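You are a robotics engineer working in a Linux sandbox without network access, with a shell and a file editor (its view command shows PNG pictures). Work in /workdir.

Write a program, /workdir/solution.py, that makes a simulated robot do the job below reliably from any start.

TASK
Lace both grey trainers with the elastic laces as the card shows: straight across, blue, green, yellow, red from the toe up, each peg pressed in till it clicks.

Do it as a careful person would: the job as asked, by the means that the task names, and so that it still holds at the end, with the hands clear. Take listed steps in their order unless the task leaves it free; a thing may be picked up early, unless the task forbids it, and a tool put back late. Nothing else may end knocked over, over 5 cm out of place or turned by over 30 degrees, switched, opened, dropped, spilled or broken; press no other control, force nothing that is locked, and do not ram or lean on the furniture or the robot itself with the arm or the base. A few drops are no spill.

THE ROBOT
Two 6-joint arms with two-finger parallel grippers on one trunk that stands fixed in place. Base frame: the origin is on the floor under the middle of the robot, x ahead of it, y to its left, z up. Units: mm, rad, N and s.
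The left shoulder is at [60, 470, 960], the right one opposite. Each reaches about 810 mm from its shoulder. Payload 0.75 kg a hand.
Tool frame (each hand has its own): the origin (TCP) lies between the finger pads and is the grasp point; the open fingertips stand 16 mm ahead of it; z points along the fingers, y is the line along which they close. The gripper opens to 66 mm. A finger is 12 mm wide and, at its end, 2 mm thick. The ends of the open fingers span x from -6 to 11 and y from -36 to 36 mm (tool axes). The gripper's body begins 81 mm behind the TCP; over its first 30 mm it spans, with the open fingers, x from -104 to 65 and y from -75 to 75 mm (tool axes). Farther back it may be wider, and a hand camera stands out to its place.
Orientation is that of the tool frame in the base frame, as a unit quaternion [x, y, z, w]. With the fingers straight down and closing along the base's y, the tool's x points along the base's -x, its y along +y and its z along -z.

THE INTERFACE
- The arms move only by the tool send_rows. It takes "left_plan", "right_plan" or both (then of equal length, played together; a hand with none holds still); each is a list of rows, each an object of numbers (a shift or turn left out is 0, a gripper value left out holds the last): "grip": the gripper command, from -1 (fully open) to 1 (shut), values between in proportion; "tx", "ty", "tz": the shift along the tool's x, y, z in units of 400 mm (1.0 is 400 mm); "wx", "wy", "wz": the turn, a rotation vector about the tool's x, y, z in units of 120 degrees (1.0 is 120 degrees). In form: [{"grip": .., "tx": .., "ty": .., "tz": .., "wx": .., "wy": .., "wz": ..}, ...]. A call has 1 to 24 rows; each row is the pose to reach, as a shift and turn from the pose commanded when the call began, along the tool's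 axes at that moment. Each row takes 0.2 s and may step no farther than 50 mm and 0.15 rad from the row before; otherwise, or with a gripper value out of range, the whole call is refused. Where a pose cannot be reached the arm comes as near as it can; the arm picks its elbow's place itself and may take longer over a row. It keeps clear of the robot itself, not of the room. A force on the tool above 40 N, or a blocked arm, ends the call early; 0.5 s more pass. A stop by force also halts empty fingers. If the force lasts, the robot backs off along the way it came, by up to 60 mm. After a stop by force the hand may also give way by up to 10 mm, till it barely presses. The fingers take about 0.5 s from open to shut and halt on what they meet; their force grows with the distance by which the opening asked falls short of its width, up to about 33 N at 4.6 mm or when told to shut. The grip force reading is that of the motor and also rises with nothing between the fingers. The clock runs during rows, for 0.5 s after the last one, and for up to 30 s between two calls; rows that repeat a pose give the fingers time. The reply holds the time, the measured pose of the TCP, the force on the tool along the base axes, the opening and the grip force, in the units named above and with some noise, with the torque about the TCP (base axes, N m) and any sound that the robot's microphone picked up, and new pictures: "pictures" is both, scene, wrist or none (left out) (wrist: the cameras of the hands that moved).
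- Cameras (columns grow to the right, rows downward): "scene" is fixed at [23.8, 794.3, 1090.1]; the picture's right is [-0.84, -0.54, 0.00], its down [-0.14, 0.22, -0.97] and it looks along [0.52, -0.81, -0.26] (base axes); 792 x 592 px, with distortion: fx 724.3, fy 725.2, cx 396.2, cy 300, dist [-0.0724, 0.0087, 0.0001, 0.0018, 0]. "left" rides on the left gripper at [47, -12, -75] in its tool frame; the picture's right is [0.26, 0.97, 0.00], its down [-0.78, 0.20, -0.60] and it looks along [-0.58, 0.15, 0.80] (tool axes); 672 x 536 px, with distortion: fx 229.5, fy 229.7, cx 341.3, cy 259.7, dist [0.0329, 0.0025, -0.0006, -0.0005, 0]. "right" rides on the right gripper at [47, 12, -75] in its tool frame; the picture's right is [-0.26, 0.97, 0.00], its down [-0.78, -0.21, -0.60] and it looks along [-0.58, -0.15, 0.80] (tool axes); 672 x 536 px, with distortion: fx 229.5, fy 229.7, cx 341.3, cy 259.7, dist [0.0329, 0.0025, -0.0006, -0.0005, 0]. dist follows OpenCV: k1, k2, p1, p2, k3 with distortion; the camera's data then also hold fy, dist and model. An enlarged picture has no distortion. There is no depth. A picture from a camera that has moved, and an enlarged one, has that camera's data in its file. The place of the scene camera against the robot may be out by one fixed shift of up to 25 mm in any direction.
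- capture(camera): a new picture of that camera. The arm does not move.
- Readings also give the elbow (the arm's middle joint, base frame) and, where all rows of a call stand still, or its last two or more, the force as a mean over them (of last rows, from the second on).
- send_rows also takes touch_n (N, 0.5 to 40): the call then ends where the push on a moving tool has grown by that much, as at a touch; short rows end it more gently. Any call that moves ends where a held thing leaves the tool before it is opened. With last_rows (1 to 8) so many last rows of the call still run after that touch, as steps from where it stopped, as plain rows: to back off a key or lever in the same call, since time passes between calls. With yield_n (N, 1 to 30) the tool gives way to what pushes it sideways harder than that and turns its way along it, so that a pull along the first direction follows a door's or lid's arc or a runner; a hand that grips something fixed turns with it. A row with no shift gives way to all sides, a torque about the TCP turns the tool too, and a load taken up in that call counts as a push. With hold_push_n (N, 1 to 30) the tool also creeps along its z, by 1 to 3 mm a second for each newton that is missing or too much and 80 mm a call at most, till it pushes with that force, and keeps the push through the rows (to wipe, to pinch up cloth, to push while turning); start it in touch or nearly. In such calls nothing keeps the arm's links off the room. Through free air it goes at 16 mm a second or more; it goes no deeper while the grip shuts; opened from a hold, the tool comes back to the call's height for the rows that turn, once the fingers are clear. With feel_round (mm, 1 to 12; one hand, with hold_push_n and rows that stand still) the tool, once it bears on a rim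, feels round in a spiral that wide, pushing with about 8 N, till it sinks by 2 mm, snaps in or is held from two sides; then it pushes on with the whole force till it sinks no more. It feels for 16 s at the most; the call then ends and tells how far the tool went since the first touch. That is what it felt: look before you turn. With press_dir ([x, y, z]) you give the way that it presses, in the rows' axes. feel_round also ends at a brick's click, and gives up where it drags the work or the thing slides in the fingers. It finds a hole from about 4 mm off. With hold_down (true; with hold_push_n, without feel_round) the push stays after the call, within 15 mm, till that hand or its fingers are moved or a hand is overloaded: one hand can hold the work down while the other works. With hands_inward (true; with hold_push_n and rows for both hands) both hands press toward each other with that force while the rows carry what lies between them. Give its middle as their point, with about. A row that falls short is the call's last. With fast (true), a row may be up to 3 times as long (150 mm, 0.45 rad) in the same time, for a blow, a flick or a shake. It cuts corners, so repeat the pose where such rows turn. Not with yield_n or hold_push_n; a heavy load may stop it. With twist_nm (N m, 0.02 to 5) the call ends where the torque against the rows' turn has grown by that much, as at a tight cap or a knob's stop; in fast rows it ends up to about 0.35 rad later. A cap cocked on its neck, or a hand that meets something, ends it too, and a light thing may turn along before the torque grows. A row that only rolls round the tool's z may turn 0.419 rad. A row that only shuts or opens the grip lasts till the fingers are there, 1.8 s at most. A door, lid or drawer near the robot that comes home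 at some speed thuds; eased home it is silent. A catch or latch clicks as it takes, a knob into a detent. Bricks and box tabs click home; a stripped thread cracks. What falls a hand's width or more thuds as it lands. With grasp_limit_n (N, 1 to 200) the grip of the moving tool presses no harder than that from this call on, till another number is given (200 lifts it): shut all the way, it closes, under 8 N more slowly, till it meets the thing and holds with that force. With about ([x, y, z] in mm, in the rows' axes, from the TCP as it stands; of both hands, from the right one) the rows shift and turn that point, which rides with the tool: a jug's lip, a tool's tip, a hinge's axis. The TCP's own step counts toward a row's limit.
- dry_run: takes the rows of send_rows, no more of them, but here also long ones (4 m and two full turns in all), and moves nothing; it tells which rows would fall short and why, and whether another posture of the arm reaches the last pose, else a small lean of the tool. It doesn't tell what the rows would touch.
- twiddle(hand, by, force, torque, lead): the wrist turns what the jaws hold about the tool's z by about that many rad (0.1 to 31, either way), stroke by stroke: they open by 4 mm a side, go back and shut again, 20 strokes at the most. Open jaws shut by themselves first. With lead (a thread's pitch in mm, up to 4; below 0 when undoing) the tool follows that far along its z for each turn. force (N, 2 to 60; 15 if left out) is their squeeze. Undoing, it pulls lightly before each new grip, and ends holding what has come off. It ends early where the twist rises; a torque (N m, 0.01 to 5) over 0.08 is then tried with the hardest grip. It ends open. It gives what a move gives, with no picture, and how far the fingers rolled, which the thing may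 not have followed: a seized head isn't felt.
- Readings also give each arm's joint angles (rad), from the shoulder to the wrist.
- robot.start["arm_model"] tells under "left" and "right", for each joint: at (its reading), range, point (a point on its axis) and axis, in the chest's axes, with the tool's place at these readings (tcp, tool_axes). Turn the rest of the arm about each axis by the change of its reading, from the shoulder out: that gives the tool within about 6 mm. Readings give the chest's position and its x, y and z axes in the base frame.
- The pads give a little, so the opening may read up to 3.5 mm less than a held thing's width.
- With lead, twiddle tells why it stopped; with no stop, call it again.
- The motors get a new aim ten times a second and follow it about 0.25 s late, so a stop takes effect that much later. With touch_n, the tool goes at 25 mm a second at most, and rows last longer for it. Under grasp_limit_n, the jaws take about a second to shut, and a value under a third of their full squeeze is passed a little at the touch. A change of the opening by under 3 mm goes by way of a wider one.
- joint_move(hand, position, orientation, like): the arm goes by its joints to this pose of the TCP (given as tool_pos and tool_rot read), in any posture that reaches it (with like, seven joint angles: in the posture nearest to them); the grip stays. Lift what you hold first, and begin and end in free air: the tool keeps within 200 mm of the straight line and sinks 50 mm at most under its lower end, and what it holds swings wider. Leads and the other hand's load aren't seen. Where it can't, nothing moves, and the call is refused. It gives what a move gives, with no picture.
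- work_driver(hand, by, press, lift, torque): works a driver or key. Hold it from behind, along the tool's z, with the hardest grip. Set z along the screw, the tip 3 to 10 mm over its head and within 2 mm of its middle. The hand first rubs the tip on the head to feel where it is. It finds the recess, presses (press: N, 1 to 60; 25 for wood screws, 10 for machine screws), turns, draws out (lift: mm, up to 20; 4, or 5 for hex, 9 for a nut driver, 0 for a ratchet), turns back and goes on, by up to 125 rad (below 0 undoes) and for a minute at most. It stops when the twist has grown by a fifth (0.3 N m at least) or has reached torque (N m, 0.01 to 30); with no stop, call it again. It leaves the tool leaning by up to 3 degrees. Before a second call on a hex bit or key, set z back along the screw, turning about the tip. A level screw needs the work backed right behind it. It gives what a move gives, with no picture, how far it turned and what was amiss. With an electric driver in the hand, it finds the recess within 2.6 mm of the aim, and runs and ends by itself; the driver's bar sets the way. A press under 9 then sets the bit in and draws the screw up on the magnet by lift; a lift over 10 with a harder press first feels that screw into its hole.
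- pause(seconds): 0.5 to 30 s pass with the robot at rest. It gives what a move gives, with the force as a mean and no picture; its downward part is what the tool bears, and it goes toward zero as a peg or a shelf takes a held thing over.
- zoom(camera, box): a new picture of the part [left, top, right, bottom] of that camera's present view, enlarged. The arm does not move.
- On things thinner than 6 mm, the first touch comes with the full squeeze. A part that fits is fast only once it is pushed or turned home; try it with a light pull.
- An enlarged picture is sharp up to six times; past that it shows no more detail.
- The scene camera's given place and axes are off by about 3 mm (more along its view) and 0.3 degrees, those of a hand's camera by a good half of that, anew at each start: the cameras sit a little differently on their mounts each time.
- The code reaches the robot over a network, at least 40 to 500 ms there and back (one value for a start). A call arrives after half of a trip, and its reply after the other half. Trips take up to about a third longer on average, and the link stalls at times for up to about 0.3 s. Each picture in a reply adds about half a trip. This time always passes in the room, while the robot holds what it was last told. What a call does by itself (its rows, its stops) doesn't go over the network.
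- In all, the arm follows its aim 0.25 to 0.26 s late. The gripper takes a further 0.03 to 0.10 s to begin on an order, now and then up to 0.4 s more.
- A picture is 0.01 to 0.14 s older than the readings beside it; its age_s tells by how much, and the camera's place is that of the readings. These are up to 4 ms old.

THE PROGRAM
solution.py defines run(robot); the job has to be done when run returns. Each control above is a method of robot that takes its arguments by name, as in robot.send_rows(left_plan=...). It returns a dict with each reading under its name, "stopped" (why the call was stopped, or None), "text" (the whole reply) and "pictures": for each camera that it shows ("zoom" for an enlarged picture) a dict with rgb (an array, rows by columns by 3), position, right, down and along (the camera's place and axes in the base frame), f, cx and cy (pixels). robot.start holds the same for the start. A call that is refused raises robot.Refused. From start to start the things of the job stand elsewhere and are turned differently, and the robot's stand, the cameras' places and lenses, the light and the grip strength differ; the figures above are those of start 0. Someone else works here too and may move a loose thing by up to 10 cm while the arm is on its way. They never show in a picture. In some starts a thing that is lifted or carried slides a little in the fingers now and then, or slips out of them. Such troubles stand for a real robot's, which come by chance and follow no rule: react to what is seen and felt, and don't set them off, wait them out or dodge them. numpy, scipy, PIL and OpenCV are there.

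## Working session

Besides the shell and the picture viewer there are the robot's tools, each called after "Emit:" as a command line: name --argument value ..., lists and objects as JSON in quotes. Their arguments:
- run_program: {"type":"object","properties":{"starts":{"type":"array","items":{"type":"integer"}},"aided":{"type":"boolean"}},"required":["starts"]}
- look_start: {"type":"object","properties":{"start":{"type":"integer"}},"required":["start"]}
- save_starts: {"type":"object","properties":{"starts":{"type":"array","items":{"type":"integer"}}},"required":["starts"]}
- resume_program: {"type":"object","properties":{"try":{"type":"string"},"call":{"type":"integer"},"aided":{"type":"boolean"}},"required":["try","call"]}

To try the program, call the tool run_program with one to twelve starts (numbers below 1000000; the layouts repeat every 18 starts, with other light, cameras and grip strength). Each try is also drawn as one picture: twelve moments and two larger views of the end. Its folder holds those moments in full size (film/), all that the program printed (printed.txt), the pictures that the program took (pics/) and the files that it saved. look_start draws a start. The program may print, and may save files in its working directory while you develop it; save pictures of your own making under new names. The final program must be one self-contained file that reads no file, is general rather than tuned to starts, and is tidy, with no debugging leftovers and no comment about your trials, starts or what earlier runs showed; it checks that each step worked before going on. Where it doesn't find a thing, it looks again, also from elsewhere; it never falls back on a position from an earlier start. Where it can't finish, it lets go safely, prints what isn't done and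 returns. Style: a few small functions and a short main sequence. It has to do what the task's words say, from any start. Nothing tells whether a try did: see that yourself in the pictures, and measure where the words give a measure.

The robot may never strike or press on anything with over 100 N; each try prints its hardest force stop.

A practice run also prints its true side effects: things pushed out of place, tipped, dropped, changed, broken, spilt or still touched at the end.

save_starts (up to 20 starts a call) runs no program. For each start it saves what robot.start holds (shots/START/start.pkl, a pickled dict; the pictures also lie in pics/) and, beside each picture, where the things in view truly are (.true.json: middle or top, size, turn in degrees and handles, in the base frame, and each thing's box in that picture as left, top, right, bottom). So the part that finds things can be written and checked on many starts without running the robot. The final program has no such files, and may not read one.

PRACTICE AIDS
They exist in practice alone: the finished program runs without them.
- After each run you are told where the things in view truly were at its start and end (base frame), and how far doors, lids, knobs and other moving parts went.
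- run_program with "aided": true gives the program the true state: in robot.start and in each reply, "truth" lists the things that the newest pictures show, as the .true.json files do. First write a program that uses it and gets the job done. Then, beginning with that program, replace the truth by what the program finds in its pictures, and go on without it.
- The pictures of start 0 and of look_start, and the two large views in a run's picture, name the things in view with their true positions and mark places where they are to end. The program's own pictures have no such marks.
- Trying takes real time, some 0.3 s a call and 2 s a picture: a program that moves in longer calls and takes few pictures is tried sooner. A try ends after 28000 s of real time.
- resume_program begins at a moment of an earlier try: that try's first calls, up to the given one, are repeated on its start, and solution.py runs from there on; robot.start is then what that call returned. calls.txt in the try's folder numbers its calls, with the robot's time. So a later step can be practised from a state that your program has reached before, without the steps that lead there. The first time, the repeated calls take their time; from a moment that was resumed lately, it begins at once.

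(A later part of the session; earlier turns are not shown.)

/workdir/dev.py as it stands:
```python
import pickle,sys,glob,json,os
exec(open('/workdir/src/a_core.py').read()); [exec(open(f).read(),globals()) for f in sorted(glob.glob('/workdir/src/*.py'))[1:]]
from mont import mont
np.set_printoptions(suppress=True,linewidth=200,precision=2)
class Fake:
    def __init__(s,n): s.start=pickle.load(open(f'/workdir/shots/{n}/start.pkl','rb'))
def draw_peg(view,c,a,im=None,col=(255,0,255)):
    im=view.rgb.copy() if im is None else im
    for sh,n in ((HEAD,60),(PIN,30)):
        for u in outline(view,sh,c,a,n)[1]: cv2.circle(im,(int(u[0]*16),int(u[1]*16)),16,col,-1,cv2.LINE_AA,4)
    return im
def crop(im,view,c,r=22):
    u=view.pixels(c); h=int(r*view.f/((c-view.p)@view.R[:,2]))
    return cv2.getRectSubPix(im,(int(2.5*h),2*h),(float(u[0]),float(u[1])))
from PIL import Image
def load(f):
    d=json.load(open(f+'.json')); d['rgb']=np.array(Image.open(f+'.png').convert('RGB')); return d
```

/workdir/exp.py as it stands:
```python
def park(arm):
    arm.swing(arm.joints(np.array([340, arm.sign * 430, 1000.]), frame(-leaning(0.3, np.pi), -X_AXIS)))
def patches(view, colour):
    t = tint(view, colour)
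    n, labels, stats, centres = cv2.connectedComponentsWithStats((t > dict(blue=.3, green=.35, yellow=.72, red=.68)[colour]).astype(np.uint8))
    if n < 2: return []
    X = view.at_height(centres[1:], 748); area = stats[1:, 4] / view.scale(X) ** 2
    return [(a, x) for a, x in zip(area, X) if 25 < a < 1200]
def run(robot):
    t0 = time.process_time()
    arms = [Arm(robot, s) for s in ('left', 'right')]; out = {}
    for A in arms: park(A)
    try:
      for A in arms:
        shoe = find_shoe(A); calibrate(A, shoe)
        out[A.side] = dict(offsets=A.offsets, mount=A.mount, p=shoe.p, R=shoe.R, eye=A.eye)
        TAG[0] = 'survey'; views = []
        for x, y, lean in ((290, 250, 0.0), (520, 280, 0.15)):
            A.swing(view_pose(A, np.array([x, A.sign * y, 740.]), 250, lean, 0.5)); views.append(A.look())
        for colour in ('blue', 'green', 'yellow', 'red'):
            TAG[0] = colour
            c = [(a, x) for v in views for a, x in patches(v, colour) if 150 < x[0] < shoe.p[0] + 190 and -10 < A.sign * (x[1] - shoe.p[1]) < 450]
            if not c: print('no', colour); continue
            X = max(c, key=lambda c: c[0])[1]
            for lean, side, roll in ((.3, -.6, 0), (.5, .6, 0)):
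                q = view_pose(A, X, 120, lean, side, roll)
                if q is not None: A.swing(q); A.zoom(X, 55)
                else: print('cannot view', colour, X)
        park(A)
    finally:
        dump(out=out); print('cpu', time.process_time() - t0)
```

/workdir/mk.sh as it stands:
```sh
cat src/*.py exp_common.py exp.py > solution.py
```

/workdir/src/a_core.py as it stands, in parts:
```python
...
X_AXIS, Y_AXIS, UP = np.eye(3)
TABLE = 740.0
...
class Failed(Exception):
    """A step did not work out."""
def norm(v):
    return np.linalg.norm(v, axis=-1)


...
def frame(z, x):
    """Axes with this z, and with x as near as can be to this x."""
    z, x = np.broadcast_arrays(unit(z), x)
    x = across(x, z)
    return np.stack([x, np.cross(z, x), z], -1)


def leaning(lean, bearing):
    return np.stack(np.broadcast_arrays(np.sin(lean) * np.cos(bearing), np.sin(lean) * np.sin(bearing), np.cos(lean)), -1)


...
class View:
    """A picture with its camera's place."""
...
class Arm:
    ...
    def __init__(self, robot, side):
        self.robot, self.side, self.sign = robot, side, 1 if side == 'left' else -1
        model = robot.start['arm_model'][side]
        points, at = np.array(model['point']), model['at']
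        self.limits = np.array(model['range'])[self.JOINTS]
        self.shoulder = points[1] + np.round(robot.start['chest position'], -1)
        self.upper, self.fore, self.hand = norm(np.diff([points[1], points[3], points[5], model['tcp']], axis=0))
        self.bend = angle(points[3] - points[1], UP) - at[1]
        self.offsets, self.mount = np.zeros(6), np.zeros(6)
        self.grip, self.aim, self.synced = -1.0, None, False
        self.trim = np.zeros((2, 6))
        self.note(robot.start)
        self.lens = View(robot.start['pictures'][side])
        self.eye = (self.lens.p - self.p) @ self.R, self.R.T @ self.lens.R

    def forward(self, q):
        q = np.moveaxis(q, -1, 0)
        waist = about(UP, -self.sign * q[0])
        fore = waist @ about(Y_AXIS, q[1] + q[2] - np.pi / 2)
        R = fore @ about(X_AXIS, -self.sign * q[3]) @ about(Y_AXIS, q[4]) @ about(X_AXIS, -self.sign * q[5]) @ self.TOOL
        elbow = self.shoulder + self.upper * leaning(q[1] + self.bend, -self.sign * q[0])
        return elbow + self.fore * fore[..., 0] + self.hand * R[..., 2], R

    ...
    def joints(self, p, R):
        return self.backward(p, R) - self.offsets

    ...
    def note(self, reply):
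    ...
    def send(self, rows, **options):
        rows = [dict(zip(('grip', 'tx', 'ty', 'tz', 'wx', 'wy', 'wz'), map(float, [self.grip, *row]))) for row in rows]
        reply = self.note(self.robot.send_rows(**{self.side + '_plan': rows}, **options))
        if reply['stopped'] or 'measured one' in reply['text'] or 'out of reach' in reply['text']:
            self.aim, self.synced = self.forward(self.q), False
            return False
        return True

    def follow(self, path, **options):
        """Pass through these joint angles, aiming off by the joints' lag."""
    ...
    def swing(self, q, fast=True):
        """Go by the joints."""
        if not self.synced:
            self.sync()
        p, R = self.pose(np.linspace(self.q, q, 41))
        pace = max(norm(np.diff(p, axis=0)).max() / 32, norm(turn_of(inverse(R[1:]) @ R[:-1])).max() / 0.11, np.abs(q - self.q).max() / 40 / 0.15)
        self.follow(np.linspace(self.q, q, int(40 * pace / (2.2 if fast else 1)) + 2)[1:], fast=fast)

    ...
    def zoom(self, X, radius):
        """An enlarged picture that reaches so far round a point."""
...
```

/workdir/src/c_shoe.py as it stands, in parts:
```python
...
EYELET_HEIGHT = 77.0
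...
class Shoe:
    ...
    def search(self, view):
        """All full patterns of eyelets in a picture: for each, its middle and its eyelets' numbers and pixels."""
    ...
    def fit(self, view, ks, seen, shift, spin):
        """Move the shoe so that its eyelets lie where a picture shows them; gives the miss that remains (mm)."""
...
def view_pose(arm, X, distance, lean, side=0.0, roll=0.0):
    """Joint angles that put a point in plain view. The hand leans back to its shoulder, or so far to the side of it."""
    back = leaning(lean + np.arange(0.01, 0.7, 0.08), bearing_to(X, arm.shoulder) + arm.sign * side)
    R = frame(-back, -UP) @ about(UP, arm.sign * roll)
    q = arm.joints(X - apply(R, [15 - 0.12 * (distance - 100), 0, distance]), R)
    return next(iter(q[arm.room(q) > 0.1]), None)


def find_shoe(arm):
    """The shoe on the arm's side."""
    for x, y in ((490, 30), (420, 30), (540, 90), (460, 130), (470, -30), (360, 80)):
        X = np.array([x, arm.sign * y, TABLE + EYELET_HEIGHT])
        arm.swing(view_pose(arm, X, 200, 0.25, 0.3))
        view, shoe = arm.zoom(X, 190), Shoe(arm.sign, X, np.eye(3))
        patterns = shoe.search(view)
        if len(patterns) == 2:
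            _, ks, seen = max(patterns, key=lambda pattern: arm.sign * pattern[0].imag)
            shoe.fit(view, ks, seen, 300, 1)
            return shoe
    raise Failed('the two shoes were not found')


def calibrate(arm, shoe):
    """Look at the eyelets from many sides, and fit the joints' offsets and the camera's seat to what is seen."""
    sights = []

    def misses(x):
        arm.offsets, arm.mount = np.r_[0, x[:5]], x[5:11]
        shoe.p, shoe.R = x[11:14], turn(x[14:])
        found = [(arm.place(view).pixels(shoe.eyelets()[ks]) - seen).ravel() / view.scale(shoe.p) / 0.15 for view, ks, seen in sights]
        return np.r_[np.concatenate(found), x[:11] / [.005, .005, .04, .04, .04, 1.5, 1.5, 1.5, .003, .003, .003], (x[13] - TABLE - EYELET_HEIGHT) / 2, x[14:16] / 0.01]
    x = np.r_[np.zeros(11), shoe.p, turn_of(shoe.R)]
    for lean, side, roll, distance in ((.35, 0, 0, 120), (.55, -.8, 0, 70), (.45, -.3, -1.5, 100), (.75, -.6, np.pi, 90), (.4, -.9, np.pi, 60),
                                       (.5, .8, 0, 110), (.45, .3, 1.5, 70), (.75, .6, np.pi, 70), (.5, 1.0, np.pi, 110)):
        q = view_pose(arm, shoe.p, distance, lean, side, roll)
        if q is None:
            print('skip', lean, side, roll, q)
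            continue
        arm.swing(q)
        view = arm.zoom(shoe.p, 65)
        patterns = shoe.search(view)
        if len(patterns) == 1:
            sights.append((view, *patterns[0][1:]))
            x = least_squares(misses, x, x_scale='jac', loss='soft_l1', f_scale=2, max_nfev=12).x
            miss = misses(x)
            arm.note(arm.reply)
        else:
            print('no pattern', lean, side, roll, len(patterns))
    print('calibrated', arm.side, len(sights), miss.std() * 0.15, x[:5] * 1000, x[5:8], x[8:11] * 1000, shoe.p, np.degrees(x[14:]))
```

View /workdir/v/a.png

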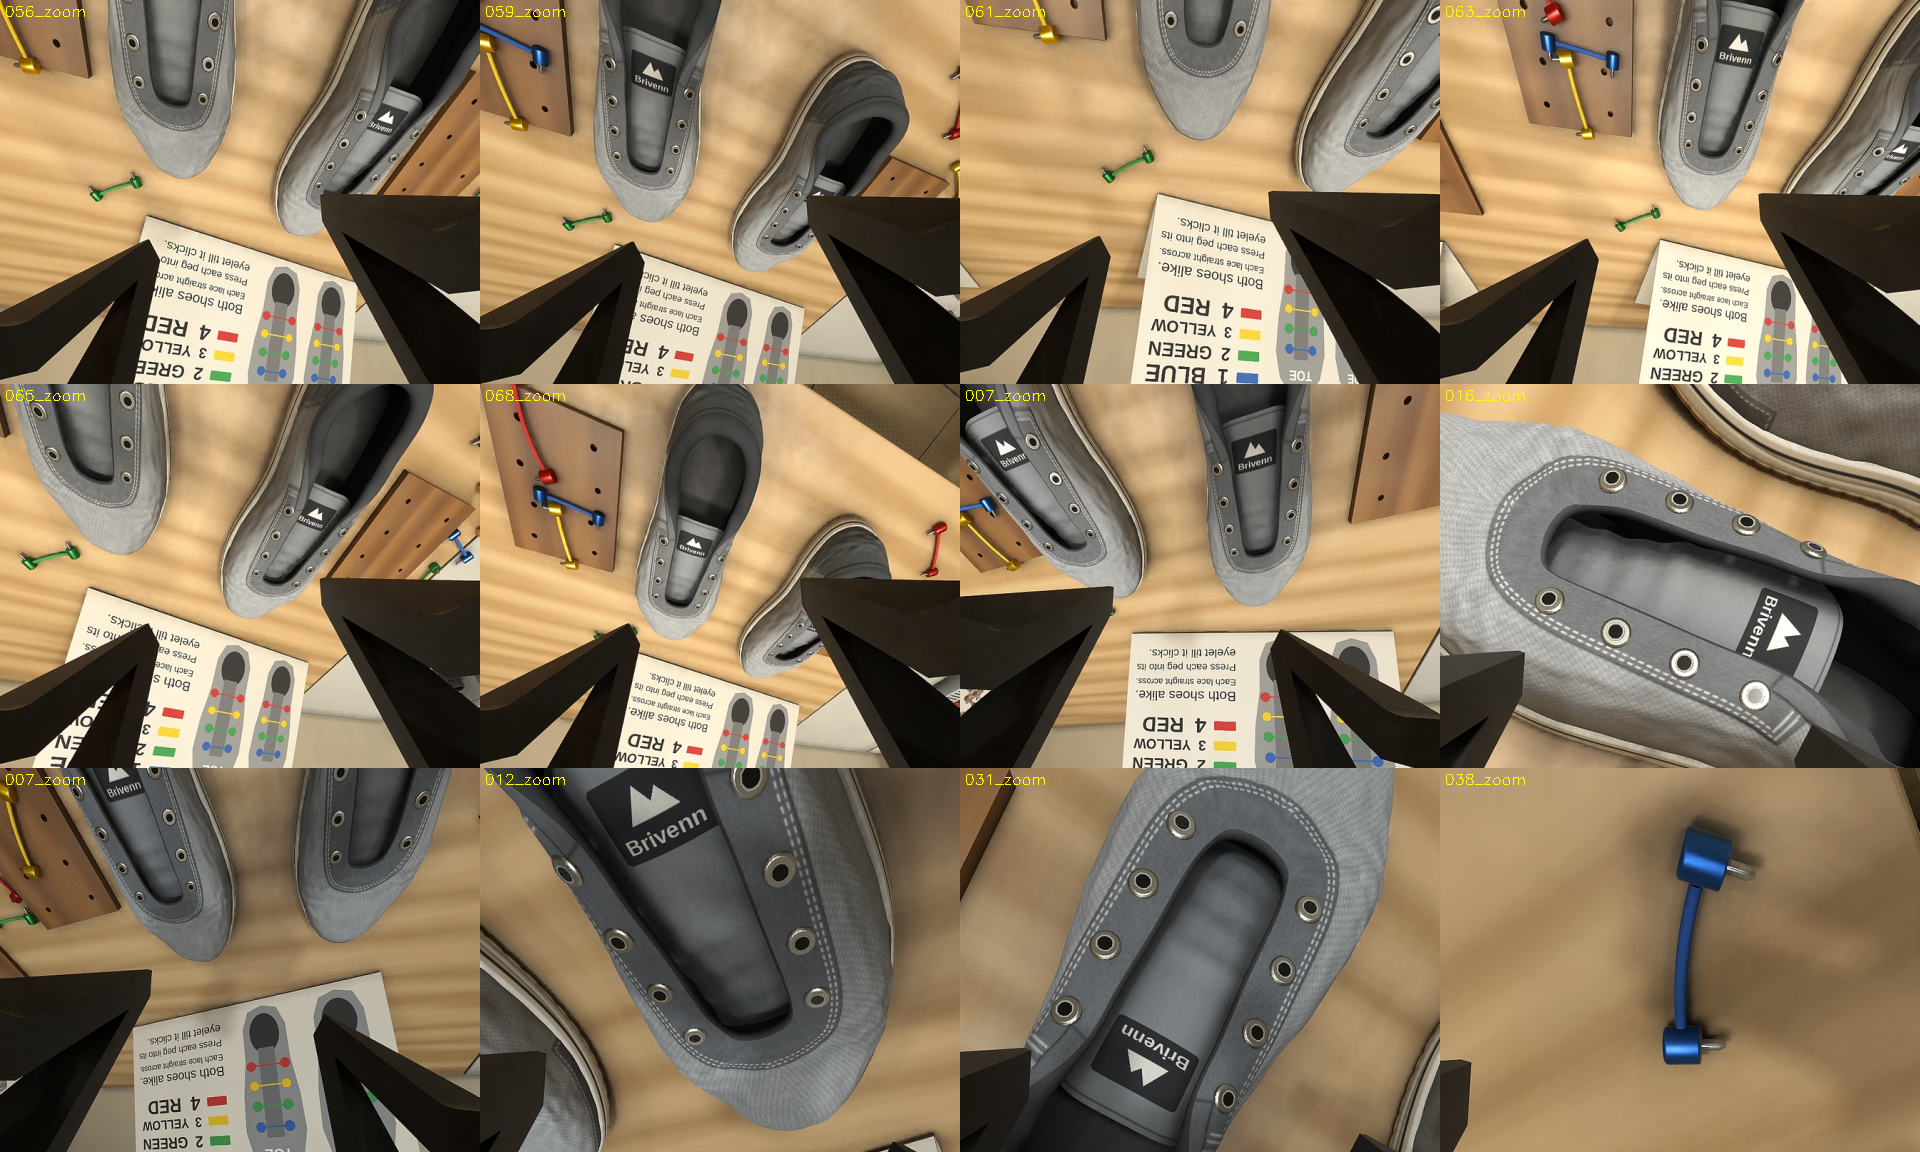

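```bash
cd /workdir && python3 - <<'E'
s=open('src/c_shoe.py').read()
a=s.index('def find_shoe'); b=s.index('def calibrate')
s=s[:a]+'''def park(arm):
    arm.swing(arm.joints(np.array([340, arm.sign * 430, 1000.0]), frame(-leaning(0.3, np.pi), -X_AXIS)))


def find_shoes(arms):
    """The left and the right shoe."""
    shoes = []
    for x, y in ((470, 80), (400, 80), (540, 80), (440, 170), (440, 0), (520, 170), (520, 0), (340, 80)):
        for arm in arms:
            X = np.array([x, arm.sign * y, TABLE + EYELET_HEIGHT])
            arm.swing(view_pose(arm, X, 200, 0.2, 0.3))
            view = arm.zoom(X, 140)
            park(arm)
            for _, ks, seen in Shoe(1, X, np.eye(3)).search(view):
                shoe = Shoe(1, X, np.eye(3))
                shoe.fit(view, ks, seen, 300, 1)
                if all(norm(shoe.p - other.p) > 80 for other in shoes):
                    shoes.append(shoe)
            if len(shoes) == 2:
                shoes.sort(key=lambda shoe: -shoe.p[1])
                shoes[1].sign = -1
                return shoes
    raise Failed('the two shoes were not found')


'''+s[b:]
s=s.replace("if len(patterns) == 1:","patterns = [pattern for pattern in patterns if abs(pattern[0] - shoe.p[:2] @ [1, 1j]) < 70]\n        if len(patterns) == 1:")
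open('src/c_shoe.py','w').write(s)
s=open('src/a_core.py').read()
s=s.replace("""        self.follow(np.linspace(self.q, q, int(40 * pace / (2.2 if fast else 1)) + 2)[1:], fast=fast)""","""        self.follow([*np.linspace(self.q, q, int(40 * pace / (2.2 if fast else 1)) + 2)[1:], q, q], fast=fast)""")
s=s.replace("""        self.lens = View(robot.start['pictures'][side])
""","""        self.lens = View(self.note(robot.send_rows(**{side + '_plan': [{'tz': 0.0}] * 2}, pictures='wrist'))['pictures'][side])
""").replace("""        self.note(robot.start)
        self.lens""","""        self.lens""")
s=s.replace("""            self.aim, self.synced = self.forward(self.q), False
""","""            self.aim, self.synced = self.forward(self.q), False
            print('STOP', [l for l in reply['text'].split('\\n') if not l.startswith(('left', 'right', 'chest'))], self.q)
""")
open('src/a_core.py','w').write(s)
s=open('exp.py').read()
s=s[s.index('def patches'):]
s=s.replace("      for A in arms:\n        shoe = find_shoe(A); calibrate(A, shoe)","      for A, shoe in zip(arms, find_shoes(arms)):\n        calibrate(A, shoe)")
s=s.replace("if q is not None: A.swing(q); A.zoom(X, 55)\n","if q is not None:\n                    try: A.swing(q)\n                    except Failed: print('to', q)\n                    A.zoom(X, 55)\n")
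open('exp.py','w').write(s)
s=open('dev.py').read()
s=s.replace("class Fake:\n","class Fake:\n    def send_rows(s,**k): return s.start\n")
open('dev.py','w').write(s)
E
sh mk.sh
```

```text
(no output)
```

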